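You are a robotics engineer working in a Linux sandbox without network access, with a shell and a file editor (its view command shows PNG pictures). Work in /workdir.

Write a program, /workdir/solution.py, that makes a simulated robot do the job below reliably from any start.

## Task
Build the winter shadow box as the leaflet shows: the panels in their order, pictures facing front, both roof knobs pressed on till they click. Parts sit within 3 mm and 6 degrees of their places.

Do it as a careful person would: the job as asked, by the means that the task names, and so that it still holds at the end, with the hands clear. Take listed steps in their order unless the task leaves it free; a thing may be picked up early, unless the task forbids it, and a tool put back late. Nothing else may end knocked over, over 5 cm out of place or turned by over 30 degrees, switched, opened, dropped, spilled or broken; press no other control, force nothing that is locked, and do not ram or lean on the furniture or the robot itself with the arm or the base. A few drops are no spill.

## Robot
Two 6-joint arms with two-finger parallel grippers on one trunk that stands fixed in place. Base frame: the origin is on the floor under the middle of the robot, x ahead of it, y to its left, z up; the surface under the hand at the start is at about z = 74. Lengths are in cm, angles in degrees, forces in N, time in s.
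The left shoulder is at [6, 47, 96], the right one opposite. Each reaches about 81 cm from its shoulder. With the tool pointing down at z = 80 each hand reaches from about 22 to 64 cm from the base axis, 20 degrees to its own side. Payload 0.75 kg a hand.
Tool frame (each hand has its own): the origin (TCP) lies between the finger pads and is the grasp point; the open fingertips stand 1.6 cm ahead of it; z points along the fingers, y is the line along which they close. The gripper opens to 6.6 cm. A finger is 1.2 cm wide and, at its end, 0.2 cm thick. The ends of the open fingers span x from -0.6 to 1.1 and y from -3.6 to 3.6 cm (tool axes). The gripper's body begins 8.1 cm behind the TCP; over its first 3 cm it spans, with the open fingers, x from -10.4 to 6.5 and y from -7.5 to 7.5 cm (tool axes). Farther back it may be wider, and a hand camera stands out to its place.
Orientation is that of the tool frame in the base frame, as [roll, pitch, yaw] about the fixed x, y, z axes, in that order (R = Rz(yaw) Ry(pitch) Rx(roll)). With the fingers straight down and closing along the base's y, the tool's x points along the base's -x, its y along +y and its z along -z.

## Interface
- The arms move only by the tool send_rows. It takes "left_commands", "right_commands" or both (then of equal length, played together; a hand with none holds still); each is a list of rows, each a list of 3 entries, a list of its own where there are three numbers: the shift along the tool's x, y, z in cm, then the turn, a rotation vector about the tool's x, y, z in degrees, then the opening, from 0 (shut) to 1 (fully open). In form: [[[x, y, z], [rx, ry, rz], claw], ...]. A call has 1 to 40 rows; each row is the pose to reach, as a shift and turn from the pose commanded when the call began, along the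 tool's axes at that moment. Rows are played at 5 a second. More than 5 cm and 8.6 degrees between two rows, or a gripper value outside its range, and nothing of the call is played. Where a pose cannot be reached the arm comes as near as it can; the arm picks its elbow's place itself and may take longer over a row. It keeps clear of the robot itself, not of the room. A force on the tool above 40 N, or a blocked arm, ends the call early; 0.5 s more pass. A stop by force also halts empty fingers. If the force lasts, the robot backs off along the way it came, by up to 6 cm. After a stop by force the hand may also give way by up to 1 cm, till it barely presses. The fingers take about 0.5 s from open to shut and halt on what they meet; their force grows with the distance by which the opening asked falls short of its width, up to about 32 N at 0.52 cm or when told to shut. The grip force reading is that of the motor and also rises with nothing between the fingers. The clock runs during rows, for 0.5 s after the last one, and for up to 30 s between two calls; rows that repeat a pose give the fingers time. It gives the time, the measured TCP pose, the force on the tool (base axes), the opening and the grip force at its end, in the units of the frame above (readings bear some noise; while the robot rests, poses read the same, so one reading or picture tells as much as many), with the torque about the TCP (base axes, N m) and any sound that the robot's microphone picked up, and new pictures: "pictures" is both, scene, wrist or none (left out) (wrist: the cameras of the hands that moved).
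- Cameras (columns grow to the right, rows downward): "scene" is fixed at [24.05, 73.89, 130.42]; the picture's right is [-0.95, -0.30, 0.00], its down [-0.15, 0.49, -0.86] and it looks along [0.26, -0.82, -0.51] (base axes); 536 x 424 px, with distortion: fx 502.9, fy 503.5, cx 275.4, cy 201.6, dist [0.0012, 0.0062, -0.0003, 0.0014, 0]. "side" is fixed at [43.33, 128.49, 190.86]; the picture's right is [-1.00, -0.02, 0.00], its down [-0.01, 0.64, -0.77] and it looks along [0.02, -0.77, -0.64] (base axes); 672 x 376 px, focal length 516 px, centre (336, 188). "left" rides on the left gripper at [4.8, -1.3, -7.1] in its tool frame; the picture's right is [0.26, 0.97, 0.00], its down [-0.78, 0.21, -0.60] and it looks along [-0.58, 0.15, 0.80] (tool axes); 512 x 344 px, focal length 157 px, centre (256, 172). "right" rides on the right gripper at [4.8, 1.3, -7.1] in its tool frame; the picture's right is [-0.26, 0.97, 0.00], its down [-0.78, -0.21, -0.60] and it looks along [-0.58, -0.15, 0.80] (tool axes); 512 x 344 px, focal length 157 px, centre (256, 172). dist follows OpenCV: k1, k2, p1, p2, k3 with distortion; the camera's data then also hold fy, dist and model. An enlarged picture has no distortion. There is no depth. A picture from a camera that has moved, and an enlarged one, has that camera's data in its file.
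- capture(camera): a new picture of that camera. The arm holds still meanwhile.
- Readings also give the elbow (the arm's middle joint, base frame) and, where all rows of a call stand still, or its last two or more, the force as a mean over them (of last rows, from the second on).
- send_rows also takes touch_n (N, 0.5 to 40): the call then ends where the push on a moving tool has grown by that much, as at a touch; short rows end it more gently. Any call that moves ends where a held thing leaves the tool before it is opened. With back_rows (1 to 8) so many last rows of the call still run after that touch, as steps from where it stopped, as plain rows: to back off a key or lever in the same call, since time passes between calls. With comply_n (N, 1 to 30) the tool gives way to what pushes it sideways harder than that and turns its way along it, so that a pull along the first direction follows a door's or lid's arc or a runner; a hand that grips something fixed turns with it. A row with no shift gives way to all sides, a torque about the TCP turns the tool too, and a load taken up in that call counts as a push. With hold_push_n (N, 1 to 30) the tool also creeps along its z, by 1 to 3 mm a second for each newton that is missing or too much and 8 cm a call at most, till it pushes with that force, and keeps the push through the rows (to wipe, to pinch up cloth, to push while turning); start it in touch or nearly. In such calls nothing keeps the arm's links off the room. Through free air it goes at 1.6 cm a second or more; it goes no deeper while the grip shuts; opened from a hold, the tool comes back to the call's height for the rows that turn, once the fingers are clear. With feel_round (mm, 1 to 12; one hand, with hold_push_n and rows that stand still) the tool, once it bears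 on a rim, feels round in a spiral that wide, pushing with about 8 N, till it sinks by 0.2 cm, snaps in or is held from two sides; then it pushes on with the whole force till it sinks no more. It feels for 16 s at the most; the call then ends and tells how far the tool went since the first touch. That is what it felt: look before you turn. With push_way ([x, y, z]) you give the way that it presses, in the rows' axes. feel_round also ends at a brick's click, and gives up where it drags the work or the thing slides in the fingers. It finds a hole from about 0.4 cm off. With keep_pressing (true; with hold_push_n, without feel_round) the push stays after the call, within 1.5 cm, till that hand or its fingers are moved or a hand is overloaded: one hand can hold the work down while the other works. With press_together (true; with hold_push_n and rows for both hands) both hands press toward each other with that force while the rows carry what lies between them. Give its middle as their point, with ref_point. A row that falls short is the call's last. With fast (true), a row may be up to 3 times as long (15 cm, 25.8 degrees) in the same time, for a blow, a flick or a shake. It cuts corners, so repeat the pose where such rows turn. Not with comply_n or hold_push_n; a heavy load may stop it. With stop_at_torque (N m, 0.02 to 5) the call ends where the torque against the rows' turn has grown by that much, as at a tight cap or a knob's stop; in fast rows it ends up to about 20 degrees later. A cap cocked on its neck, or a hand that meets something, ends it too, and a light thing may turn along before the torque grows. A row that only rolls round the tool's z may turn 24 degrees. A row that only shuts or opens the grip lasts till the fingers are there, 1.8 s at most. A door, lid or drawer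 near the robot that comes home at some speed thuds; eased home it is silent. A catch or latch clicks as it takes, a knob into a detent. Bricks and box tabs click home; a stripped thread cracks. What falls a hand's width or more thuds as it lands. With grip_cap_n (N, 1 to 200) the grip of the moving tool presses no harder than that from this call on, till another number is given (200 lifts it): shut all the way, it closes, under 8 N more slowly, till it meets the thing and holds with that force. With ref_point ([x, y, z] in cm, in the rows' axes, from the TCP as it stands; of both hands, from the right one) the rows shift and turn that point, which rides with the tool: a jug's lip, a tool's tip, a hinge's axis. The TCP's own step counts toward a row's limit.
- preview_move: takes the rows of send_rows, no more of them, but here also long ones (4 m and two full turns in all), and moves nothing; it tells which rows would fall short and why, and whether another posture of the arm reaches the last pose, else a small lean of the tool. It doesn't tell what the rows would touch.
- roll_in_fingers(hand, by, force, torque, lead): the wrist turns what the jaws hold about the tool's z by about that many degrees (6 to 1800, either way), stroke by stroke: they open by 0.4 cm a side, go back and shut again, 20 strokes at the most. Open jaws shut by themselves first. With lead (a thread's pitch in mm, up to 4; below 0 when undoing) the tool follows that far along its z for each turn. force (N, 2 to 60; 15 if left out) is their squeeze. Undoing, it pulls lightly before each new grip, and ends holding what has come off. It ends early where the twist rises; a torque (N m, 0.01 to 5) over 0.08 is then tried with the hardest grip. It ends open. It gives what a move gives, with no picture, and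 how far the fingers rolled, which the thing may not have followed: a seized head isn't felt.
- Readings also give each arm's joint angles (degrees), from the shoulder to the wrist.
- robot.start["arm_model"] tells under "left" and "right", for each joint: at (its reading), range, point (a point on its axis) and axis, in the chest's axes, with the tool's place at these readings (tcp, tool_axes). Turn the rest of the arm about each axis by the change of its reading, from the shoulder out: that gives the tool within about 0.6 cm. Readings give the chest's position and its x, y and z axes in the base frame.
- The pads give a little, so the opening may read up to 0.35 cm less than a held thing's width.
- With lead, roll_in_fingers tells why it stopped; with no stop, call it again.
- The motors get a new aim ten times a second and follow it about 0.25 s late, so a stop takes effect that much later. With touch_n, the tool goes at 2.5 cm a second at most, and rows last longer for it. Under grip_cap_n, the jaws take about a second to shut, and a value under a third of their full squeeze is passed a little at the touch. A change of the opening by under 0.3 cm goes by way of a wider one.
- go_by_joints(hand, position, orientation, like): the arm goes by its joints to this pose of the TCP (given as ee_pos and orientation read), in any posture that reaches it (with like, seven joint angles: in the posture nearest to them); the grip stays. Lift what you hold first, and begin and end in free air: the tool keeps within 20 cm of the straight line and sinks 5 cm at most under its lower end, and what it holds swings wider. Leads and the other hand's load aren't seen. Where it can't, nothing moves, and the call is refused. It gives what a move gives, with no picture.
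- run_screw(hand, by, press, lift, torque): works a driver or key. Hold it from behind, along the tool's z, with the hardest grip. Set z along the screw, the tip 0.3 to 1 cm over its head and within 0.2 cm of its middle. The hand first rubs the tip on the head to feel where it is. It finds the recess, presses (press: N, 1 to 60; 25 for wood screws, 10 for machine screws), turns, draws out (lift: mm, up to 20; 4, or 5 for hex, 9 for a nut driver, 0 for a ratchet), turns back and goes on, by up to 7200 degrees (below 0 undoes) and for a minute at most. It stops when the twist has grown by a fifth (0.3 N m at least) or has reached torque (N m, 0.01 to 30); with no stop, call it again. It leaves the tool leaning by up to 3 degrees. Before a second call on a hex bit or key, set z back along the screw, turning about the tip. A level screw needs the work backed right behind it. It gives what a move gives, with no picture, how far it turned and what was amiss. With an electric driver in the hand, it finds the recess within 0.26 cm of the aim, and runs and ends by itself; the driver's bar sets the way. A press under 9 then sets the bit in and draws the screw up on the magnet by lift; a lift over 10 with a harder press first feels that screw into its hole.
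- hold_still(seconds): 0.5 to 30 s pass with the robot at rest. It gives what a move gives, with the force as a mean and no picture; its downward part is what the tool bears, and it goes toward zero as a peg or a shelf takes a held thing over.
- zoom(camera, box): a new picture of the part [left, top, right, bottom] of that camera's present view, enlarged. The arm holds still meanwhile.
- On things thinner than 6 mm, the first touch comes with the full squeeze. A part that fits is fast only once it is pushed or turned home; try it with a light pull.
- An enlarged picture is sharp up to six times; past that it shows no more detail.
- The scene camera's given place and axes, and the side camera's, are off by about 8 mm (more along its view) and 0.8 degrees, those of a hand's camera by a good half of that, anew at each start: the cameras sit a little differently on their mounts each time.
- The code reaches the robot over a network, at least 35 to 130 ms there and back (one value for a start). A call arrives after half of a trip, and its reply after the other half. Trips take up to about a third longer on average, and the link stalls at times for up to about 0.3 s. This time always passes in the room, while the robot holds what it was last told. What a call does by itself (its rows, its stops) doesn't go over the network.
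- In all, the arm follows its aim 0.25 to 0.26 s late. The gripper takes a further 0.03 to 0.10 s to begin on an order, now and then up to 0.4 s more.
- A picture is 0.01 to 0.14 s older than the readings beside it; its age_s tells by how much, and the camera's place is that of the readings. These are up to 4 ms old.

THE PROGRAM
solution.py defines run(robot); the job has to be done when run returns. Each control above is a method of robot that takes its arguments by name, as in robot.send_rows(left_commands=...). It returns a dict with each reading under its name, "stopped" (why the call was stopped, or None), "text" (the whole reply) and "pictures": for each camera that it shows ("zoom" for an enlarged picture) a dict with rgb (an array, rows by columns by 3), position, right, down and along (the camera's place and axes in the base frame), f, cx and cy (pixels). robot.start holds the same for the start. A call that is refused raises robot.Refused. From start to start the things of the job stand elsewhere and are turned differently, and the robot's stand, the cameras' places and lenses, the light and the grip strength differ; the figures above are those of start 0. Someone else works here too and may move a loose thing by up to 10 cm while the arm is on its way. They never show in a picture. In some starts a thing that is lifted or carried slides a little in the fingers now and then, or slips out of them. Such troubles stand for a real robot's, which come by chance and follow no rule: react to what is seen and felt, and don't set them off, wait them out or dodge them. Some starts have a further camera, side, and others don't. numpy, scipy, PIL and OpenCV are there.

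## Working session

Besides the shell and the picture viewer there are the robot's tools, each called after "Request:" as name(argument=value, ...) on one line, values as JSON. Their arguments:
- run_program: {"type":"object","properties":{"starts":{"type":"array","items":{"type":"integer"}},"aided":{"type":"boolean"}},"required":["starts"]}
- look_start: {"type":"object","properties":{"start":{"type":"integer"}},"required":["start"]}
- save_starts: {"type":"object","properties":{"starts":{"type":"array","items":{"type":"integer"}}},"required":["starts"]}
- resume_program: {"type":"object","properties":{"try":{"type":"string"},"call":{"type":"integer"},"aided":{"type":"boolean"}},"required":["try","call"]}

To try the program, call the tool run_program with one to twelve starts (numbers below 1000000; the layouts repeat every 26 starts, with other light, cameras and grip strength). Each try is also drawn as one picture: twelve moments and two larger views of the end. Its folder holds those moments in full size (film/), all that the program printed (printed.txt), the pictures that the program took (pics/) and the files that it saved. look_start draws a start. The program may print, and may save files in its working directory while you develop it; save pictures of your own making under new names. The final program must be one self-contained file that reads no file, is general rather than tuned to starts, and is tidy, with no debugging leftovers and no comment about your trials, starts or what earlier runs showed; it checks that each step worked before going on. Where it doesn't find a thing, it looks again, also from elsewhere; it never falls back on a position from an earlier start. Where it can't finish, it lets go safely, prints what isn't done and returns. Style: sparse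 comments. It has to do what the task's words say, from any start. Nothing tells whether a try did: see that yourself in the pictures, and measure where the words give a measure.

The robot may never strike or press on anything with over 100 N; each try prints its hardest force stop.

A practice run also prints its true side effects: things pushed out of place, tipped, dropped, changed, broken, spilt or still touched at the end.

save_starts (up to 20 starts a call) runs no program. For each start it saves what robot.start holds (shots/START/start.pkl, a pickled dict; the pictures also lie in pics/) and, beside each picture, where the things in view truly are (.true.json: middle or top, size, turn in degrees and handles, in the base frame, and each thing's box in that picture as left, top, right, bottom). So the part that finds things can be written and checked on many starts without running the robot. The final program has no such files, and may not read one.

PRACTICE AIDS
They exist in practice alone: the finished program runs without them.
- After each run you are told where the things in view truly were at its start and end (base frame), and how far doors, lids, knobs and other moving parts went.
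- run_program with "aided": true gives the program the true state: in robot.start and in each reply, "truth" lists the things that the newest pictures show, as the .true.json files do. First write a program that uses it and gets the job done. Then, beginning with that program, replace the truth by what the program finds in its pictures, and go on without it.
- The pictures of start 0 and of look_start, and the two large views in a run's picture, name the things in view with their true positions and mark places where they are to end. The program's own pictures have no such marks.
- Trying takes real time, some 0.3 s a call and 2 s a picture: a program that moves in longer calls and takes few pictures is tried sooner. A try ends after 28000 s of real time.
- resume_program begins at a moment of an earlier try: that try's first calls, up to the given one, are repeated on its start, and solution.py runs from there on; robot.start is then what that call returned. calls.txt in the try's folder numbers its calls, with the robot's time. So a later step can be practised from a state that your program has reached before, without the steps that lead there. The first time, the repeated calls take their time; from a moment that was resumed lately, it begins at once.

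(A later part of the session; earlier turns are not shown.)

```bash
cd /workdir && cat src/f_job.py
```

```text
# ---------------------------------------------------------------- grips

class Grip:
    """One way to hold a thing: the tool's pose in the thing's axes as the jaws meet it, and once they are snug."""

    def __init__(self, cost, point, heading, tilt, gap, askew=0):
        self.cost, self.gap, self.askew, self.kind = cost, gap, askew, self
        self.snug = tips_at(point, rot(Z, heading + 180) @ rot(Y, tilt) @ DOWN)
        pivot = pose(point - 0.6 * rot(Z, heading)[:, 0])
        self.tool = pivot @ pose(R=rot(Z, askew)) @ inv(pivot) @ self.snug


def panel_grips():
    """By the top bar; a panel beyond that reach is taken by its corner, with the jaws askew."""
    grips = []
    for heading, side in ((0, -1), (180, 1)):
        grips += [Grip(abs(tilt - 35) / 20 + abs(x - 1.5) / 3, (side * x, 0, 9.05), heading, tilt, 3)
                  for tilt in range(20, 71, 5) for x in (0, 1.5, 3, 4.2)]
        grips += [Grip(2 + abs(tilt - 55) / 20 + (askew / 15) ** 2, (side * 5.3, 0, 8.1), heading, tilt, 3.4, askew)
                  for tilt in range(45, 71, 5) for askew in range(-48, 49, 4)]
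    return grips


def round_grips(height, gap):
    """From any side; at the end of the arm's reach the fingertips may stay a little short of the middle."""
    grips = []
    for tilt, short in [(t, 0) for t in (0, 8, -8, 16, -16, 25, -25, 35, -35, 45, -45, -52, -58)] + [(t, 0.1 * gap) for t in (45, -52, -58)]:
        for heading in range(0, 360, 10):
            point = rot(Z, heading) @ (-short * np.sign(tilt), 0, height + 0.5 * abs(math.sin(math.radians(tilt))))
            grips.append(Grip(abs(tilt) / 10 + 0.5 * (tilt < 0) + 10 * short, point, heading, tilt, gap))
            grips[-1].kind = tilt
    return grips


def roof_grips():
    return [Grip(abs(tilt - 10) / 15 + cost, (0, 0, 0.9 + 0.6 * abs(math.sin(math.radians(tilt)))), heading, tilt, gap)
            for heading, gap, cost in ((0, 4.2, 0), (180, 4.2, 0), (90, 6.6, 2.5), (270, 6.6, 2.5)) for tilt in range(-55, 56, 5)]


def tamp_grips(height, headings):
    return [Grip(abs(tilt) / 10, (0, 0, height), heading, tilt, 0) for heading in headings for tilt in range(-32, 33, 8)]


def frame_grips():
    return [Grip(abs(tilt - 15) / 30 + abs(y + 2.6) / 2, (x, y, 8), heading, tilt, 4.6)
            for x in (-6.8, 6.8) for y in (-6.2, -4.4, -2.6, -0.8, 1) for heading in (90, 270) for tilt in range(-45, 46, 15)]


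def strain(q):
    """How awkward a posture is; a stretched arm feels its own friction as a large force."""
    bend, roll, pitch = np.degrees(q[2:5])
    spare = np.degrees(np.minimum(q - LIMITS[0], LIMITS[1] - q)).min()
    return (np.maximum([(52 - bend) / 12, (35 - pitch) / 12, (abs(roll) - 60) / 30, (6 - spare) / 1.5], 0) ** 2).sum()


def backed(T, cm):
    """A tool pose drawn back and up."""
    return shifted(T, cm * unit(Z - T[:3, 2]))


def turns(point, count):
    return [pose(point, rot(Z, 360 * i / count)) for i in range(count)]


def box_round(middle, half):
    return np.add(middle, np.multiply(half, [(x, y, z) for x in (-1, 1) for y in (-1, 1) for z in (-1, 1)]))


# ---------------------------------------------------------------- taking and putting

class Hands(Finder):

    def __init__(self, robot):
        super().__init__(robot)
        self.rests = {}

    def fits(self, arm, T, gap, pts, margin, lift=5):
        """Whether the hand can come down to a pose, and leave it again."""
        shape = gripper_shape(gap, arm.side)
        return (all(arm.joints(P, spare=1) is not None for P in (T, backed(T, lift))) and self.room(shape, T, pts[:0]) > 0.5
                and all(self.room(shape, backed(T, cm), pts, False) > margin for cm in (0, lift / 3, lift)))

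    def choose(self, thing, grips, use):
        """The best arm and grip; use(arm, grip) tells the added cost of working with them, or None."""
        W, options, costs = thing.world(), [], {}
        own = apply(W, thing.shape.skin)
        for arm in self.arms:
            pts = self.obstacles(arm, [self.other(arm), thing])
            for grip in grips:
                q = arm.joints(W @ grip.tool, spare=1)
                if q is not None:
                    options.append((grip.cost + strain(q), arm, grip, pts))
        best, least = None, np.inf
        for cost, arm, grip, pts in sorted(options, key=lambda o: o[0]):
            if cost >= least:
                break
            if (arm, grip.kind) not in costs:
                costs[arm, grip.kind] = use(arm, grip)
            more, T = costs[arm, grip.kind], W @ grip.tool
            if more is not None and cost + more < least and self.fits(arm, T, grip.gap, pts, 0.5) and self.fits(arm, T, grip.gap, own, 0.2):
                best, least = (arm, grip), cost + more
        note("choose", thing.name, best and (best[0].name, round(least, 1), best[1].tool[:3, 3], best[1].tool[:3, 2], best[1].askew, np.degrees(best[0].joints(W @ best[1].tool)).round()))
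        return best

    def landing(self, arm, thing, tool, gap, parent, places):
        """Of the places, the easiest at which to set down a thing held so: (cost, place)."""
        pts, options = self.obstacles(arm, [self.other(arm), thing]), []
        for place in places:
            qs = [arm.joints(parent.world() @ shifted(place, (0, 0, up)) @ tool, spare=5) for up in (0, 5)]
            if all(q is not None for q in qs):
                options.append((max(map(strain, qs)) + 0.3 * abs(qs[0][5]), place))
        for margin, penalty in ((1.0, 0), (0.3, 2)):
            for cost, place in sorted(options, key=lambda o: o[0]):
                T = parent.world() @ place @ tool
                high = pts[pts[:, 2] > apply(T, TIPS)[2]]
                if self.fits(arm, T, gap, high, margin) and self.fits(arm, shifted(T, (0, 0, 3)), gap, high, margin):
                    return cost + penalty, place
        return None, None

    def reach(self, thing, arm, grip):
        """Bring the fingers to a grip on a thing, looking at it on the way."""
        if thing.parent is not self.other(arm):
            self.aside(self.other(arm))
        arm.grip, was = grip.gap / 6.6, thing.world()
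        self.travel(arm, backed(was @ grip.tool, 8 if thing is self.frame else 5.5))
        self.sight(arm, thing)
        if not self.fits(arm, thing.world() @ grip.tool, grip.gap, self.obstacles(arm, [thing]), 0.2):
            raise Trouble("the %s cannot be gripped as planned" % thing.name)
        if apart(was, thing.world())[0] > 1.5:
            arm.glide(backed(thing.world() @ grip.tool, 5.5))
        arm.glide(backed(thing.world() @ grip.tool, 2.4), pace=1)
        self.sight(arm, thing)
        goal = thing.world() @ grip.tool
        arm.glide(backed(goal, 1), pace=0.8)
        for _ in range(4):
            arm.glide(goal, pace=0.25, ease=0.4)
            off = np.linalg.norm(apply(arm.T, TIPS) - apply(goal, TIPS))
            if off < 0.17:
                break
        note("reach", thing.name, apply(arm.T, TIPS) - apply(goal, TIPS))
        if off > 0.6:
            raise Trouble("the fingers do not get round the %s" % thing.name)

    def take(self, thing, arm, grip):
        """Shut the fingers on a thing; tells how it stood."""
        self.reach(thing, arm, grip)
        stood = thing.world()
        held = inv(grip.snug) @ grip.tool @ inv(arm.T) @ stood
        held[1, 3] = inv(grip.snug)[1, 3]
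        arm.fingers(0)
        note("gap", arm.gap, arm.force, arm.reply[arm.name + "_gripper_force"])
        if arm.gap < 0.06:
            arm.fingers(grip.gap)
            raise Trouble("the fingers have missed the %s" % thing.name)
        self.rests[thing] = [] if thing.parent in self.arms else [(thing.parent, thing.T)]
        self.belief.put(thing, held, spread(0.15, 1.5), arm)
        arm.held, arm.heard = thing, ""
        return stood

    def rise(self, arm, spare):
        """Lift what an arm holds straight up until it is that far above all that is round it."""
        thing, start, pts = arm.held, arm.T, self.obstacles(arm, self.arms)
        own = apply(thing.world(), thing.shape.skin)
        near = spatial.cKDTree(own[:, :2]).query(pts[:, :2])[0] < 0.7
        up = max(pts[near, 2].max(initial=0), self.ground(own).max() + 1) + spare - own[:, 2].min()
        for extra in np.arange(0, 6, 0.7):
            if arm.T[2, 3] > start[2, 3] + up - 0.4 and not (thing in self.panels and 0.3 < arm.gap < 0.7 and extra < 4):
                return
            arm.glide(shifted(start, (0, 0, up + extra)), pace=0.4, learn=False)
            note("rise", round(up, 1), arm.T[:3, 3] - start[:3, 3], arm.force, arm.gap)
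            arm.feel()
        raise Trouble("the %s does not come up" % thing.name)

    def fetch(self, thing, grips, use):
        """Have a thing in a hand, clear of where it stood; gives the arm, or None if no grip will do."""
        for arm in self.arms:
            if arm.held is thing:
                return arm
        for wanted in (self.board, thing):
            if wanted in self.sought:
                self.find(wanted)
        choice = self.choose(thing, grips, use)
        if not choice:
            return None
        arm, grip = choice
        up = self.take(thing, arm, grip)[:3, 2]
        if thing in self.panels:
            self.jolt(0.4 if grip.askew else 0.1)
        if grip.askew:
            # Held askew it binds in its slot, and a stretched arm that is held back would drag the board.
            arm.go_on(shifted(arm.pose_at(arm.goal), 8 * (Z - up)))
            self.press(arm, 2.2, 18, 1)
        self.rise(arm, 3 if grip.askew else 1.6)
        if grip.askew:
            self.slide(arm, 0.5 + abs(grip.askew) / 22)
            self.look(arm, corners_of(thing), 2)
            self.slide(arm, 1.5)
            note("snug", arm.gap, twist(grip.snug @ thing.T) * np.r_[1, 1, 1, 57, 57, 57])
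        return arm

    def hand_over(self, giver, grips, use):
        """Pass a thing to the other hand, which takes it by one of the grips; gives that arm."""
        thing, taker, tool, gap = giver.held, self.other(giver), inv(giver.held.T), min(6.6, round(giver.gap) + 2.5)
        hand = np.concatenate([apply(backed(tool, cm), gripper_shape(gap, giver.side).skin[::2]) for cm in (0, 3, 6)])
        grips = [g for g in grips if all(self.room(gripper_shape(g.gap, taker.side), backed(g.tool, cm), hand, False) > 0.7 for cm in (0, 3, 6))]
        grips = [(g, g.cost + cost) for g, cost in ((g, use(taker, g.snug)) for g in grips if not g.askew) if cost is not None]
        middle, pts, options = pose(-thing.shape.skin.mean(0)), self.obstacles(None, [thing]), []
        for x, y, (axis, lean) in itertools.product((31, 38), (0, 10, -10), ((X, 0), (X, 35), (X, -35), (Y, 35), (Y, -35))):
            for W in turns((x, y, 99), 24):
                W = W @ pose(R=rot(axis, lean)) @ middle
                qs = [giver.joints(T, spare=4) for T in (W @ tool, backed(W @ tool, 4))]
                for grip, cost in grips if all(q is not None for q in qs) and strain(qs[0]) < 3 else ():
                    q = taker.joints(W @ grip.tool, spare=6)
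                    if q is not None:
                        options.append((cost + strain(q) + strain(qs[0]) + abs(lean) / 35, W, grip))
        for cost, W, grip in sorted(options, key=lambda o: o[0]):
            if (min(self.room(giver.shape, W @ tool, pts), self.room(thing.shape, W, pts)) > 2.5
                    and self.fits(taker, W @ grip.tool, grip.gap, np.concatenate([pts, apply(W, hand)]), 0.7, 6)):
                note("hand over", round(cost, 1), W[:3, 3], W[:3, 2], round(yaw_of(W)), grip.tool[:3, 3], grip.tool[:3, 2])
                self.aside(taker)
                self.travel(giver, W @ tool)
                self.take(thing, taker, grip)
                self.let_go(giver, gap)
                taker.feel()
                return taker
        raise Trouble("the %s cannot be passed to the other hand" % thing.name)

    def let_go(self, arm, gap):
        arm.relax()
        arm.fingers(gap)
        arm.held = None
        self.withdraw(arm)

    def withdraw(self, arm):
        ways = [backed(arm.T, cm) for cm in (2, 4, 6)]
        arm.glide(*itertools.takewhile(lambda T: arm.joints(T, arm.q) is not None, ways), pace=1, learn=False)

    def set_down(self, arm, place):
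        """Put what an arm holds on the table."""
        thing = arm.held
        self.travel(arm, self.table.T @ shifted(place, (0, 0, 4)) @ inv(thing.T))
        self.slide(arm)
        self.look(arm, corners_of(thing), 2)
        goal = self.table.T @ place @ inv(thing.T)
        arm.glide(shifted(goal, (0, 0, 1)), pace=1)
        arm.go_on(shifted(goal, (0, 0, -0.3)))
        arm.feel()
        self.lay(thing, *thing.world()[:2, 3], yaw_of(thing.world()), 0.5, 3)
        self.let_go(arm, min(6.6, arm.gap + 2))

    def free_spot(self, arm, thing, keep_off):
        pts, size = np.concatenate([self.obstacles(None, [thing]), keep_off])[:, :2], np.ptp(thing.shape.skin[:, 0])
        spots = [np.array([x, y * arm.side]) for x in (31, 28, 34) if x + size / 2 < 39 or x == 28 for y in (24, 28, 32, 20, 36, 40, 44)]
        return turns((*max(spots, key=lambda p: min(7 + size / 2, np.linalg.norm(pts - p, axis=1).min())), 0), 24)

    def park(self, thing, grips, keep_off):
        """Move a thing to a free spot within easy reach."""
        def landing(arm, tool, gap, up=0):
            return self.landing(arm, thing, tool, gap, self.table, [shifted(T, up * Z) for T in self.free_spot(arm, thing, keep_off)])

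        arm = self.fetch(thing, grips, lambda arm, grip: landing(arm, grip.snug, grip.gap)[0])
        for up in (0, 0.4, 0.8) if arm else ():
            place = landing(arm, inv(thing.T), round(min(6.6, arm.gap + 2), 1), up)[1]
            if place is not None:
                self.set_down(arm, place)
                return self.sight(arm, thing)
        raise Trouble("the %s cannot be reached" % thing.name)

    def press(self, arm, cm, newtons, way=-1):
        """Go straight down or up by at most cm, or to a click, with up to that force where it does not give."""
        line, start, push = arm.pose_at(arm.goal), arm.T[2, 3], 0
        aim = line.copy()
        while push <= newtons and way * (arm.T[2, 3] - start) < cm and not arm.clicked():
            height = arm.T[2, 3]
            aim[2, 3] = way * max(way * aim[2, 3], way * height + 0.35)
            stopped, drift = arm.bear(aim, -way * push), (arm.T - line)[:2, 3]
            note("press", push, arm.T[:3, 3] - line[:3, 3], arm.force, arm.gap, arm.heard)
            if stopped or np.linalg.norm(drift) > 0.8 or -way * arm.force[2] > 10 + newtons:
                break
            aim[:2, 3] = line[:2, 3] + np.clip((aim - line)[:2, 3] - 0.6 * drift, -0.3, 0.3)
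            push += max(1, newtons / 6) * (way * (arm.T[2, 3] - height) < 0.12)
        arm.relax()
        arm.feel()

    # ------------------------------------------------------------ working at the frame

    def watch(self, arm, at, angles):
< truncated lines 290-398 >
....mean(rooms) - 0.01 * len(way), way))
        note("frame way", [round(w[0], 2) for w in ways])
        return max(ways, key=lambda w: w[0])[1]

    def clear_way(self, light):
        if not light.known:
            return
        way = self.frame_way()
        swept = np.concatenate([apply(T, self.frame.shape.skin[::7]) for T in way])
        end = apply(way[-1], self.frame.shape.skin)
        gaps = [np.linalg.norm(pts[:, :2] - light.world()[:2, 3], axis=1).min() for pts in (swept, end)]
        if light.parent is not self.table or gaps[0] < 4.5 or gaps[1] < 7:
            self.park(light, round_grips(0.75, 6.2), swept)

    def carry_frame(self):
        """Take the frame as far along its way as one grip allows."""
        frame, way, reach = self.frame, self.frame_way(), {}
        pts = self.obstacles(None, [frame])

        def use(arm, grip):
            q, worst, count = arm.joints(frame.world() @ grip.tool), 0, 0
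            for T in way:
                q = arm.joints(shifted(T, (0, 0, 2.5)) @ grip.tool, q, 8)
                if q is None or strain(q) > 5 or self.room(gripper_shape(2, arm.side), shifted(T, (0, 0, 1)) @ grip.tool, pts) < 0.8:
                    break
                worst, count = max(worst, strain(q)), count + 1
            while count and not self.fits(arm, way[count - 1] @ grip.tool, grip.gap, pts, 0.5, 8):
                count -= 1
            reach[arm, grip] = count
            return worst + 20 * (1 - count / len(way)) + 4 * (count < len(way)) if count else None

        choice = self.choose(frame, frame_grips(), use)
        if not choice:
            raise Trouble("the frame cannot be reached")
        arm, way, start = choice[0], way[:reach[choice]], frame.world()
        note("carry", len(way), way[-1][:2, 3].round(), round(yaw_of(way[-1])))
        self.take(frame, *choice)
        tool, trim = inv(frame.T), arm.trim
        low, high = ([pose((*T[:2, 3], z), rot(Z, yaw_of(T))) @ tool for T in [start] + way] for z in (start[2, 3] + 0.2, self.table.T[2, 3] + 2.2))
        # At full stretch the frame is too heavy to lift, so it slides until it is near enough.
        far = len(list(itertools.takewhile(lambda q: q[2] < math.radians(56), arm.line(low, 99, arm.q))))
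        parts = [low[i:min(i + 4, far + 1)] for i in range(1, far + 1, 4)] + [high[far:far + 1]] * 3 + [high[i:i + 4] for i in range(far + 1, len(high), 4)]
        try:
            for part in filter(None, parts):
                for _ in range(2):
                    if not arm.glide(*part, pace=1):
                        break
                    part = part[-1:]
                arm.feel()
                note(" carried", twist(inv(part[-1] @ frame.T) @ frame.world()) * np.r_[1, 1, 1, 57, 57, 57], arm.force, arm.gap)
                if np.linalg.norm((arm.T - part[-1])[:2, 3]) > 2 or apart(arm.T, part[-1])[1] > 6:
                    break
        finally:
            T = frame.world()
            self.jolt(0.3)
            self.lay(frame, *T[:2, 3], yaw_of(T), 0.8, 3)
            arm.glide(frame.world() @ tool, pace=0.5, learn=False)
            arm.trim = trim
            arm.glide(frame.world() @ tool, learn=False)
            self.let_go(arm, 4.6)
        self.sight(arm, frame)
        note("frame", truly(self, frame))

    def place_frame(self):
        """Bring the frame to where both arms can work on it, with its front to the robot."""
        for _ in range(7):
            x, y, yaw = np.subtract((*self.frame.T[:2, 3], yaw_of(self.frame.T)), self.work_place())
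            if -2 < x < 1 and abs(y) < 2.5 and abs(wrap(yaw)) < 6 and self.on_mat(corners_of(self.frame)).max() < -0.1:
                return
            self.carry_frame()
        raise Trouble("the frame does not get to the work place")

    def over(self, thing, grips, places, gap, up, angles):
        """Fetch a thing and hold it above the best of its places; gives the arm and that place."""
        def use(arm, grip):
            return self.landing(arm, thing, grip.snug, min(gap, grip.gap), self.frame, places)[0]

        for parked in (False, True):
            arm = self.fetch(thing, grips, use)
            place = arm and self.landing(arm, thing, inv(thing.T), round(min(gap, arm.gap + 1.2), 1), self.frame, places)[1]
            if place is not None:
                break
            if parked:
                raise Trouble("the %s cannot be brought to its place" % thing.name)
            self.park(thing, grips, corners_of(self.frame))
        self.rests[thing].append((self.frame, place))
        self.travel(arm, self.holding(arm, shifted(place, (0, 0, up))))
        self.watch(arm, place[:3, 3] + (0, 0, 1), angles)
        return arm, place

    def leave(self, arm, place, sigma, gap, pts):
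        """Let go of a thing at its place and look at it."""
        thing = arm.held
        self.let_go(arm, gap)
        self.belief.put(thing, place, sigma, self.frame)
        self.check(arm, thing, pts)
        note("placed", thing.name, twist(inv(place) @ thing.T) * np.r_[1, 1, 1, 57, 57, 57], truly(self, thing), truly(self, self.frame))

    def sits(self, thing, point, cm, deg, holder=None):
        """Whether a thing was last seen upright at a point of the frame."""
        T = inv(self.frame.world()) @ thing.world()
        return (thing.parent is (holder or self.frame) and thing not in self.sought and (np.abs(T[:3, 3] - point) < cm).all()
                and T[2, 2] > math.cos(math.radians(deg)))

    def seat_light(self, light, ring):
        point, scene = (*ring, FLOOR), box_round((*ring, 3.5), (6, 5, 3))
        if not self.sits(light, point, 0.2, 5):
            arm, place = self.over(light, round_grips(0.75, 6.2), turns(point, 24), 4.9, 3.5, ((35, 35), (25, 35), (35, 50), (20, 50)))
            light.buried = 0.5  # its foot is easily taken for the ring's rim
            self.sink(arm, place, RING_TOP - FLOOR, np.zeros((1, 3)), 0.05, scene, 3)
            self.leave(arm, place, spread(0.2, (3, 3, 0)), 4.9, scene)
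        if not self.sits(light, point, 0.2, 5):
            raise Trouble("the tea light does not sit in its ring")

    def enter(self, arm, y):
        """Start a held panel in a groove. One corner enters first and leans on its wall, which brings the other inside."""
        panel, side = arm.held, -np.sign(arm.held.T[2, 0])
        feet, scene = np.array([(side * 6.4, 0, 0), (-side * 6.4, 0, 0), (0, 0, 10)]), box_round((0, y, 16.5), (7.7, 3, 8.5))

        def corner(x, depth, tilt):
            return pose((side * x, y, WALL_TOP - depth), rot(Y, side * tilt)) @ pose((-side * 6.4, 0, 0))

        self.travel(arm, self.holding(arm, corner(6.2, -4, 5)))
        self.watch(arm, (0, y, 16), ((40, 30), (40, 42), (-40, 30), (-40, 42), (25, 35), (-25, 35), (25, 50)))
        self.belief.loosen(panel, spread(0.1, 1))
        for _ in range(8):
            self.check(arm, panel, scene)
            miss = self.miss(panel, pose((0, y, WALL_TOP)), feet)[:2]
            note("feet", miss.ravel(), apply(inv(panel.T), TIPS), truly(self, panel))
            if miss[:, 2].max() < -1.0 and np.abs(miss[:, :2]).max() < 0.5:
                return
            if self.align(arm, corner(6.2, -0.55, 5), feet, [(0.12, 0.12, 0.2)] * 2 + [(0.3, 0.3, 0.3)]):
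                arm.go_on(self.holding(arm, corner(6.2, 0.7, 5)), pace=0.3)
                miss = self.miss(panel, corner(6.2, 0.7, 5), feet)
                note("enter", miss.ravel(), arm.force)
                if miss[0, 2] < 0.5:
                    drift = np.clip(miss[:2].mean(0), -0.25, 0.25) * (1, 0.7, 0)
                    way = corner(6.64, 0.72, 5), corner(6.58, 1.6, 4), corner(6.4, 2.4, 1.5)
                    arm.go_on(*(self.holding(arm, shifted(place, -drift)) for place in way), pace=0.3)
                    note("enter", self.miss(panel, way[-1], feet).ravel(), arm.force)
                arm.feel()
        raise Trouble("the %s does not enter its groove" % panel.name)

    def insert(self, panel, y):
        frame, pts = self.frame, self.obstacles(None, [panel])
        scene = box_round((0, y, 9), (7.7, 5, 4.5))

        def at(height):
            return pose((0, y, height))

        def lowest(arm, tool):
            """How low the hand can take the panel."""
            shape, poses = gripper_shape(1.1, arm.side), ((h, frame.world() @ at(h) @ tool) for h in np.arange(FLOOR + 0.2, 9, 0.3))
            return next((h for h, T in poses if arm.joints(T, spare=2) is not None and self.room(shape, T, pts) > 0.4), None)

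        def use(arm, tool):
            lean = pose(R=rot(Y, -5 * np.sign(tool[0, 2])))
            places = at(FLOOR + 5), at(WALL_TOP) @ lean, at(WALL_TOP + 4.5) @ lean
            qs = [arm.joints(frame.world() @ place @ tool, spare=3) for place in places]
            h = None if any(q is None for q in qs) else lowest(arm, tool)
            return h and (h - FLOOR) / 2 + max(map(strain, qs))

        if panel.parent is not frame:
            arm = self.fetch(panel, panel_grips(), lambda arm, grip: min(7, use(arm, grip.snug) or 7))
            if not arm:
                raise Trouble("the %s cannot be reached" % panel.name)
            note("use", use(arm, inv(panel.T)))
            if (use(arm, inv(panel.T)) or 7) >= 7:
                arm = self.hand_over(arm, panel_grips(), use)
            self.rests[panel].append((frame, at(FLOOR)))
            self.enter(arm, y)
            pts = self.obstacles(None, [panel])
            h = lowest(arm, inv(panel.T))
            if h:
                arm.go_on(*(self.holding(arm, at(z)) for z in (max(h, WALL_TOP - 3.2), h)), pace=0.7)
                note("down", h, self.miss(panel, at(h), np.zeros((1, 3))).ravel(), arm.force)
                self.check(arm, panel, scene)
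                note("down", self.miss(panel, at(h), np.zeros((1, 3))).ravel(), truly(self, panel))
                if not self.sits(panel, (0, y, h), (0.5, 0.5, 1.5), 5, arm):
                    raise Trouble("the %s does not slide down its groove" % panel.name)
            self.leave(arm, at(FLOOR), spread((0.05, 0.02, 0.9), (0.1, 0.3, 0.1)), 1.1, scene)
        if not self.sits(panel, (0, y, FLOOR), 0.3, 3):
            self.tamp(panel, tamp_grips(PANEL_TOP + 0.6, (90, 270)), panel.T[2, 3] - FLOOR + 1, 9, scene)
        if not self.sits(panel, (0, y, FLOOR), 0.3, 3):
            raise Trouble("the %s is not down in its groove" % panel.name)

    def lay_roof(self):
        roof, point = self.roof, (0, PEGS[0][1], WALL_TOP)
        scene, keys = box_round(point, (8, 7, 4)), np.array([(x, 0, 0) for x, _ in PEGS])
        if not self.sits(roof, point, 0.25, 2):
            arm, place = self.over(roof, roof_grips(), turns(point, 2), 6.6, 4.5, ((35, 40), (-35, 40), (20, 50), (-20, 50)))
            self.sink(arm, place, PEG_TOP - WALL_TOP, keys, 0.08, scene, 3)
            self.leave(arm, place, spread((0.1, 0.1, 0.4), (2, 2, 0.5)), min(6.6, arm.gap + 2), scene)
        if not self.sits(roof, point, 0.25, 2):
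            raise Trouble("the roof does not lie on the walls")

    def press_knob(self, knob, peg):
        point, scene = (*peg, WALL_TOP + ROOF_THICK), box_round((*peg, 12.5), (5, 5, 3))
        clicked = False
        if not self.sits(knob, point, (0.4, 0.4, 1.1), 25):
            arm, place = self.over(knob, round_grips(0.6, 4.2), turns(point, 24), 3.5, 4, ((35, 25), (-35, 25), (20, 35), (-20, 35)))
            self.sink(arm, place, PEG_TOP - point[2], np.zeros((1, 3)), 0.04, scene, 9)
            self.press(arm, 1.5, 12)
            self.leave(arm, place, spread((0.1, 0.1, 0.3), (2, 2, 0)), 3.5, scene)
            clicked = arm.clicked()
        if not clicked:
            # A click between two moves is not heard; then a firm press and the knob's height must tell.
            self.tamp(knob, tamp_grips(KNOB_TOP + 0.6, range(0, 360, 30)), 2.5, 12, scene)
        if not self.sits(knob, point, 0.4 if clicked else 0.3, 10):
            raise Trouble("the knob has not clicked on")

    # ------------------------------------------------------------ when a step fails

    def trace(self, arm, thing):
        """See whether a thing that has left the fingers is where it came from or where it was to go."""
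        lost = thing.world()
        self.let_go(arm, 3)
        for parent, T in self.rests[thing]:
            if np.linalg.norm((parent.world() @ T - lost)[:2, 3]) < 2.5:
                self.belief.put(thing, T, spread(0.15, 2), parent)
                if self.look(arm, corners_of(thing), 2).get(thing, 0) > 0.55:
                    return
        self.lay(thing, *lost[:2, 3], yaw_of(lost), 1, 5)
        self.sought.append(thing)

    def recover(self):
        for arm in self.arms:
            if arm.held and arm.gap < 0.06:
                self.trace(arm, arm.held)
            elif arm.held:
                self.rise(arm, 2)
            elif self.room(arm.shape, arm.T, self.obstacles(arm)) < 2:
                self.withdraw(arm)
        if self.frame in self.sought:
            self.find(self.frame)

    def persist(self, step, *args):
        for attempt in range(5):
            try:
                if attempt:
                    self.recover()
                return step(*args)
            except Trouble as trouble:
                note("TROUBLE", trouble)
                if attempt == 4:
                    raise

    def steps(self):
        yield "finding the parts", self.survey
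        for light in self.lights:
            yield "room for the frame", self.clear_way, light
        yield "the frame's place", self.place_frame
        for i, (light, ring) in enumerate(zip(self.lights, RINGS)):
            yield "tea light %d" % (i + 1), self.seat_light, light, ring
            yield "the frame's place", self.place_frame
        for panel, y in zip(self.panels, GROOVES):
            yield panel.name, self.insert, panel, y
        yield "roof", self.lay_roof
        for i, (knob, peg) in enumerate(zip(self.knobs, PEGS)):
            yield "knob %d" % (i + 1), self.press_knob, knob, peg

    def finish(self):
        """Put down whatever is still held and take the hands away."""
        with contextlib.suppress(Trouble, self.robot.Refused):
            self.recover()
        for arm in self.arms:
            with contextlib.suppress(Trouble, self.robot.Refused):
                if arm.held:
                    self.park(arm.held, [], np.zeros((1, 3)))
            with contextlib.suppress(Trouble, self.robot.Refused):
                if arm.held:
                    self.let_go(arm, 6.6)
                self.aside(arm)


def run(robot):
    job = Job(robot)
    steps = list(job.steps())
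    try:
        while steps:
            checkpoint(job)
            job.persist(*steps[0][1:])
            steps.pop(0)
        print("The shadow box is built.")
    except (Trouble, robot.Refused) as trouble:
        print("Stopped: %s. Not done: %s." % (trouble, ", ".join(dict.fromkeys(step[0] for step in steps))))
    finally:
        job.finish()
```

```bash
cd /workdir && sed -n 286,402p src/f_job.py
```

```text
    # ------------------------------------------------------------ working at the frame

    def watch(self, arm, at, angles):
        """Bring the other hand's camera to where it sees a point of the frame."""
        watcher, at = self.other(arm), apply(self.frame.world(), at)
        pts, shape = self.obstacles(watcher), gripper_shape(6.6, watcher.side)
        for (turn, rise), far in ((a, f) for a in angles + ((0, 35), (0, 55)) for f in (25, 29, 34)):
            way = rot(Z, -watcher.side * turn) @ rot(X, watcher.side * rise) @ (watcher.side * Y)
            T = self.viewpoint(at, at + far * way)
            q = watcher.joints(T, spare=3)
            if q is not None and q[2] > 0.7 and self.room(shape, T, pts) > 2.6:
                watcher.grip = 1.0
                note("watch", turn, rise, far)
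                if apart(watcher.T, T)[0] > 2:
                    self.travel(watcher, T)
                return
        raise Trouble("no place to watch from")

    def check(self, arm, thing, pts):
        """Look at a thing at the frame with the other hand's camera and with the arm's own."""
        things = [n for n in self.things if n is thing or self.frame in n.chain()]
        for doubt in (0.1, 0.6, 1.8):
            self.belief.loosen(self.frame, spread((doubt, doubt, 0), (0, 0, 3 * doubt)))
            if arm.held:
                self.slide(arm, 0.9 + doubt)
            elif doubt > 0.1:
                self.belief.loosen(thing, spread(doubt / 2, 3 * doubt))
            other = self.look(self.other(arm), apply(self.frame.world(), pts), 1 + doubt, things)
            covered = arm.held and thing not in self.missed
            own = self.look(arm, apply(self.frame.world(), pts), 1 + doubt, things)
            if self.frame in other and (thing in other or covered or doubt > 1 and thing in own):
                return
        if self.frame not in other:
            self.sought.append(self.frame)
        elif not arm.held:
            self.sought.append(thing)
        raise Trouble("the %s is not to be seen at the frame" % thing.name)

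    def miss(self, thing, place, keys):
        return apply(inv(self.frame.world()) @ thing.world(), keys) - apply(place, keys)

    def holding(self, arm, place):
        """The tool pose that has the held thing at a place in the frame's axes."""
        return self.frame.world() @ place @ inv(arm.held.T)

    def align(self, arm, place, keys, within):
        """Hold a thing at a place, its key points within that much; tells whether it was seen from near enough to go on."""
        before = self.miss(arm.held, place, keys)
        near = (np.abs(before) < (0.8, 0.8, 1.2)).all()
        if before[:, 2].min() < -0.2:
            arm.glide(shifted(arm.T, (0, 0, 1 - before[:, 2].min())), pace=0.5, learn=False)
        for move in range(5 if near else 1):
            arm.sneak(self.holding(arm, place))
            arm.feel()
            if (np.abs(self.miss(arm.held, place, keys)) < np.multiply(within, 1 + move / 4)).all():
                break
        note("align", move, before.ravel(), '->', self.miss(arm.held, place, keys).ravel())
        return near

    def sink(self, arm, place, meet, keys, within, pts, newtons):
        """Lower a held thing until it is in the ring or on the pegs that it meets at a height above its place."""
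        arm.heard = ""
        for _ in range(10):
            self.check(arm, arm.held, pts)
            miss = self.miss(arm.held, place, keys)
            note("sink", miss.ravel(), truly(self, arm.held), truly(self, self.frame))
            if miss[:, 2].max() < 0.65 * meet and np.abs(miss[:, :2]).max() < 0.3:
                return
            if self.align(arm, shifted(place, (0, 0, meet + 0.35)), keys, (within, within, 0.15)):
                self.press(arm, meet + 0.8, newtons)
                note("sunk", self.miss(arm.held, place, keys).ravel(), arm.force)
                if arm.clicked():
                    return
        raise Trouble("the %s does not go down into its place" % arm.held.name)

    def tamp(self, thing, grips, cm, newtons, pts):
        """Press a thing at the frame down with shut fingers, and look at it."""
        choice = self.choose(thing, grips, lambda arm, grip: 0)
        if not choice:
            raise Trouble("the %s cannot be pressed down" % thing.name)
        self.reach(thing, *choice)
        arm = choice[0]
        arm.heard = ""
        self.press(arm, cm, newtons)
        self.withdraw(arm)
        self.belief.loosen(thing, spread((0.05, 0.02, 0.7), 1))
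        self.watch(arm, pts.mean(0), ((35, 30), (-35, 30), (20, 45), (-20, 45)))
        self.check(arm, thing, pts)


# ---------------------------------------------------------------- the job

class Job(Hands):

    def work_place(self):
        edge = apply(self.board.world(), (0, -15, 0))[0]
        return min(31.0, edge - 10.5), 0.0, -90.0

    def frame_way(self):
        """Poses along which the frame can be carried to the work place."""
        x, y, yaw = start = (*self.frame.T[:2, 3], yaw_of(self.frame.T))
        gx, gy, goal = self.work_place()
        pts, turn, ways = self.obstacles(None, [self.frame] + self.lights), wrap(goal - yaw), []
        options = [[], [(gx, y, yaw)]]
        for tx in (gx, 30.5, 32):
            options += [[(tx, gy, yaw), (tx, gy, yaw + turn)]] + [[(tx, y, yaw), (tx, ty, yaw), (tx, ty, yaw + turn)] for ty in (y, gy)]
        for vias in options:
            corners = np.array([start] + vias + [(gx, gy, yaw + turn)])
            way = np.concatenate([np.linspace(a, b, math.ceil(np.abs((b - a) / (2, 2, 8)).max()) + 1)[1:] for a, b in zip(corners, corners[1:])])
            way = [self.table.T @ pose((x, y, 0), rot(Z, yaw)) for x, y, yaw in way]
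            rooms = [min(2.0, self.room(self.frame.shape, shifted(T, (0, 0, 1)), pts, False)) for T in way]
            ways.append((min(rooms[2:] or rooms) + np.mean(rooms) - 0.01 * len(way), way))
        note("frame way", [round(w[0], 2) for w in ways])
        return max(ways, key=lambda w: w[0])[1]

    def clear_way(self, light):
```

```bash
cd /workdir && cat fake.py dryall.sh st.sh nn.sh; cat src/rec.py
```

```text
# kinematic dry run without pictures: checks the planning code
import pickle,sys,os,numpy as np,time
D='/tmp/dry'+sys.argv[1]; os.makedirs(D,exist_ok=True)
from tab import truth
st=int(sys.argv[1]); start=pickle.load(open(f'shots/{st}/start.pkl','rb')); start['truth']=truth(st)
src=open('solution.py').read(); os.chdir(D); G={}; exec(src,G); globals().update({k:v for k,v in G.items() if not k.startswith('__')})
class Fake:
    class Refused(Exception): pass
    def __init__(s):
        s.start=start; s.r={k:v for k,v in start.items() if k!='truth'}; s.r['pictures']={}; s.C={h:tool_reading(start,h) for h in SIDE}; s.q={h:None for h in SIDE}
    def send_rows(s,**k):
        for h,sd in SIDE.items():
            rows=k.get(h+'_commands')
            if not rows: continue
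            assert len(rows)<=40; prev=np.eye(4)
            for a in rows:
                T=step(np.r_[a[0],np.radians(a[1])]); d=apart(prev,T); assert d[0]<5 and d[1]<8.6,d; prev=T
            sh=np.array([6,47*sd,96.]); q=s.q[h] if s.q[h] is not None else joints_for(sh,s.C[h],np.array([-.7*sd,-1,1,0,1,0]))
            for a in rows:
                c=joints_for(sh,s.C[h]@step(np.r_[a[0],np.radians(a[1])]),q)
                if c is not None: q=np.clip(q,c-lag(q,np.ones(6)),c-lag(q,-np.ones(6)))
            s.C[h]=s.C[h]@prev; s.q[h]=q; T=links(sh,q)[0]; q=np.degrees(q)
            s.r=dict(s.r); s.r[h+'_ee_pos']=T[:3,3].tolist(); s.r[h+'_orientation']=Rotation.from_matrix(T[:3,:3]).as_euler('xyz',degrees=True).tolist()
            s.r[h+'_joint angles']=[-sd*q[0],q[1]+78.7,0,q[2]+11.3,-sd*q[3],q[4],-sd*q[5]]; s.r[h+'_finger_gap']=6.6*a[2] or G.get('W',.13);s.r['heard']='snap' if G.get('W')==1.7 else ''; s.r['time']+=.2*len(rows)+.5
        return s.r
    def capture(s,**k): return s.r
    zoom=capture
exec(open('/workdir/src/x_truth.py').read(),G)
G['Finder'].survey=lambda s:G['from_truth'](s,start['truth'])
G["Bench"].look=lambda s,a,p=None,m=1,t=None:{n:1 for n in s.things}
_take=G['Hands'].take
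def take(s,t,a,g):
    G['W']={'frame':1.78,'tea light':3.6,'knob':1.7,'roof':1.45 if g.gap<6 else 5.55}.get(t.name,.13); _take(s,t,a,g)
G['Hands'].take=take
G['run'](Fake())
print(''.join(l.replace('array','').replace('np.float64','').replace(' ','').replace('\n','')[:170]+'\n' for l in open('notes.txt') if any(w in l for w in sys.argv[2:])))
seq 0 25 | xargs -P2 -I{} sh -c 'python3 fake.py {} TROUBLE > /tmp/dry{}.out 2>&1; echo {} $(grep -v -E "^cpu|is built" /tmp/dry{}.out | tail -6 | cut -c1-90) $(grep -o "choose [a-z ]* (.[a-z]*., np.float64([0-9.]*)" /tmp/dry{}/notes.txt | sed "s/.*(//; s/)//" | sort -n | tail -1)' | tr '\n' ';'
# per-run summary: sh st.sh 015
for d in runs/$1_*; do r=$(basename $d); echo "$r $(W=400 sh nn.sh $r | awk '/ sunk /{s++} / enter /{e++} / feet /{f++} / placed /{printf "%s:%s ", substr($3,1,2), (s?s:e/2); s=0;e=0;f=0} /TROUBLE|STOP|heard (thud|pop)|REFUSED/{printf "[%s] ", substr($0,2,48)}')"; done
# compact notes: sh nn.sh run [from call] [to call]
awk -v a=${2:-0} -v b=${3:-99999} '{c=substr($1,2)+0; if(c>=a&&c<=b) print}' runs/$1/notes.txt | sed -E "s/np.float64//g; s/ panel//g; s/ camera//; s/'//g; s/array//g; s/stopped in //; s/\(the readings.*//; s/ [0-9]+s\]/]/; s/[][(),]/ /g; s/: 0\./ ./g; s/([ -])0\.([0-9])/\1.\2/g; s/([0-9]\.[0-9][0-9])[0-9]+/\1/g; s/  */ /g" | cut -c1-${W:-200}

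import pickle as _pk, time as _tm, traceback as _tb, os as _os
np.set_printoptions(precision=2, suppress=True, linewidth=200)
_out = open('notes.txt', 'w'); _st = {'call': 0, 't': 0, 'n': 0}
def note(*a): print('[%d %.0fs]' % (_st['call'], _st['t']), *a, file=_out, flush=True)
_fit = Belief.fit
def _fit2(self, view, things):
    b = _fit(self, view, things)
    if getattr(self, 'quiet', 0): return b
    im = np.ascontiguousarray(view.rgb[..., ::-1])
    if b:
        for u, w, k in zip(b['S']['uv'], b['fit'], b['S']['kind']):
            if k != LINE: cv2.circle(im, tuple(np.round(u * 8).astype(int).tolist()), 7, (0, 255, 0) if w > .3 else (255, 0, 255), -1, cv2.LINE_AA, 3)
    cv2.putText(im, '%d %s' % (_st['call'], view.camera.name[:5]), (4, 14), 0, .5, (0, 0, 255), 2)
    cv2.imwrite('o%04d.jpg' % _st['call'], im); return b
Belief.fit = _fit2
class _Rec:
    def __init__(s, r):
        s._r = r; s.start = r.start; s.Refused = r.Refused; s.log = [('start', {}, s._pack(r.start))]
    def _pack(s, d):
        d = dict(d); d['pictures'] = {k: {**v, 'rgb': cv2.imencode('.png', v['rgb'])[1]} for k, v in d.get('pictures', {}).items()}
        return d
    def __getattr__(s, n):
        f = getattr(s._r, n)
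        def g(**k):
            _st['call'] += 1
            try: d = f(**k)
            except s._r.Refused as e:
                s.log.append((n, k, 'REFUSED ' + str(e))); note('REFUSED', e); raise
            _st['t'] = d.get('time', _st['t'])
            if d.get('truth'): _st['truth'] = d['truth']
            if d.get('stopped'): note('STOP', d['stopped'][:150])
            for key in d:
                if 'sound' in key or 'hear' in key: note('SOUND', key, d[key])
            s.log.append((n, k, s._pack(d))); return d
        return g
_run = run
def run(robot):
    r = _Rec(robot); t = _tm.process_time(); w = _tm.time()
    try: _run(r)
    except Exception: open('trace.txt','w').write(_tb.format_exc()); print(_tb.format_exc()[-700:])
    finally:
        _pk.dump(r.log, open('log.pkl', 'wb')); print('cpu %.0f wall %.0f' % (_tm.process_time() - t, _tm.time() - w))
def truly(b, node):
    T = _st.get('truth') or []
    key = {'tea light': 'light', 'frame': 'frame', 'roof': 'roof board'}.get(node.name, node.name)
    c = corners_of(node); mid = apply(node.world(), (0, 0, node.shape.corners[..., 2].max() / 2))
    t = min((t for t in T if key in t['name']), key=lambda t: np.linalg.norm(mid - t['centre']), default=None)
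    return ('|', mid.round(1), round(yaw_of(node.world()))) + (('T', t['centre'], t['yaw'], t['tilt']) if t else ())
def _enc(v, N):
    if isinstance(v, Node): return ('node', N.index(v))
    if isinstance(v, dict): return {_enc(k, N): _enc(x, N) for k, x in v.items()}
    return type(v)(_enc(x, N) for x in v) if isinstance(v, (list, set, tuple)) else v
def _dec(v, N):
    if isinstance(v, tuple) and len(v) == 2 and isinstance(v[0], str) and v[0] == 'node': return N[v[1]]
    if isinstance(v, dict): return {_dec(k, N): _dec(x, N) for k, x in v.items()}
    return type(v)(_dec(x, N) for x in v) if isinstance(v, (list, set, tuple)) else v
def checkpoint(b):
    N = b.belief.nodes
    def plain(n): return _enc({k: v for k, v in vars(n).items() if k not in ('robot', 'belief', 'shape', 'lens', 'reply')}, N)
    _pk.dump(([plain(n) for n in N], b.belief.P, plain(b)), open('ck%d.pkl' % _st['call'], 'wb')); note('CHECKPOINT')
def restore(b, S, call):
    N = b.belief.nodes; _st['call'] = call
    for n, d in zip(N + [b], S[0] + [S[2]]): vars(n).update(_dec(d, N))
    b.belief.P = S[1]
    for a in b.arms: a.read({**b.robot.start, 'pictures': {}})
```

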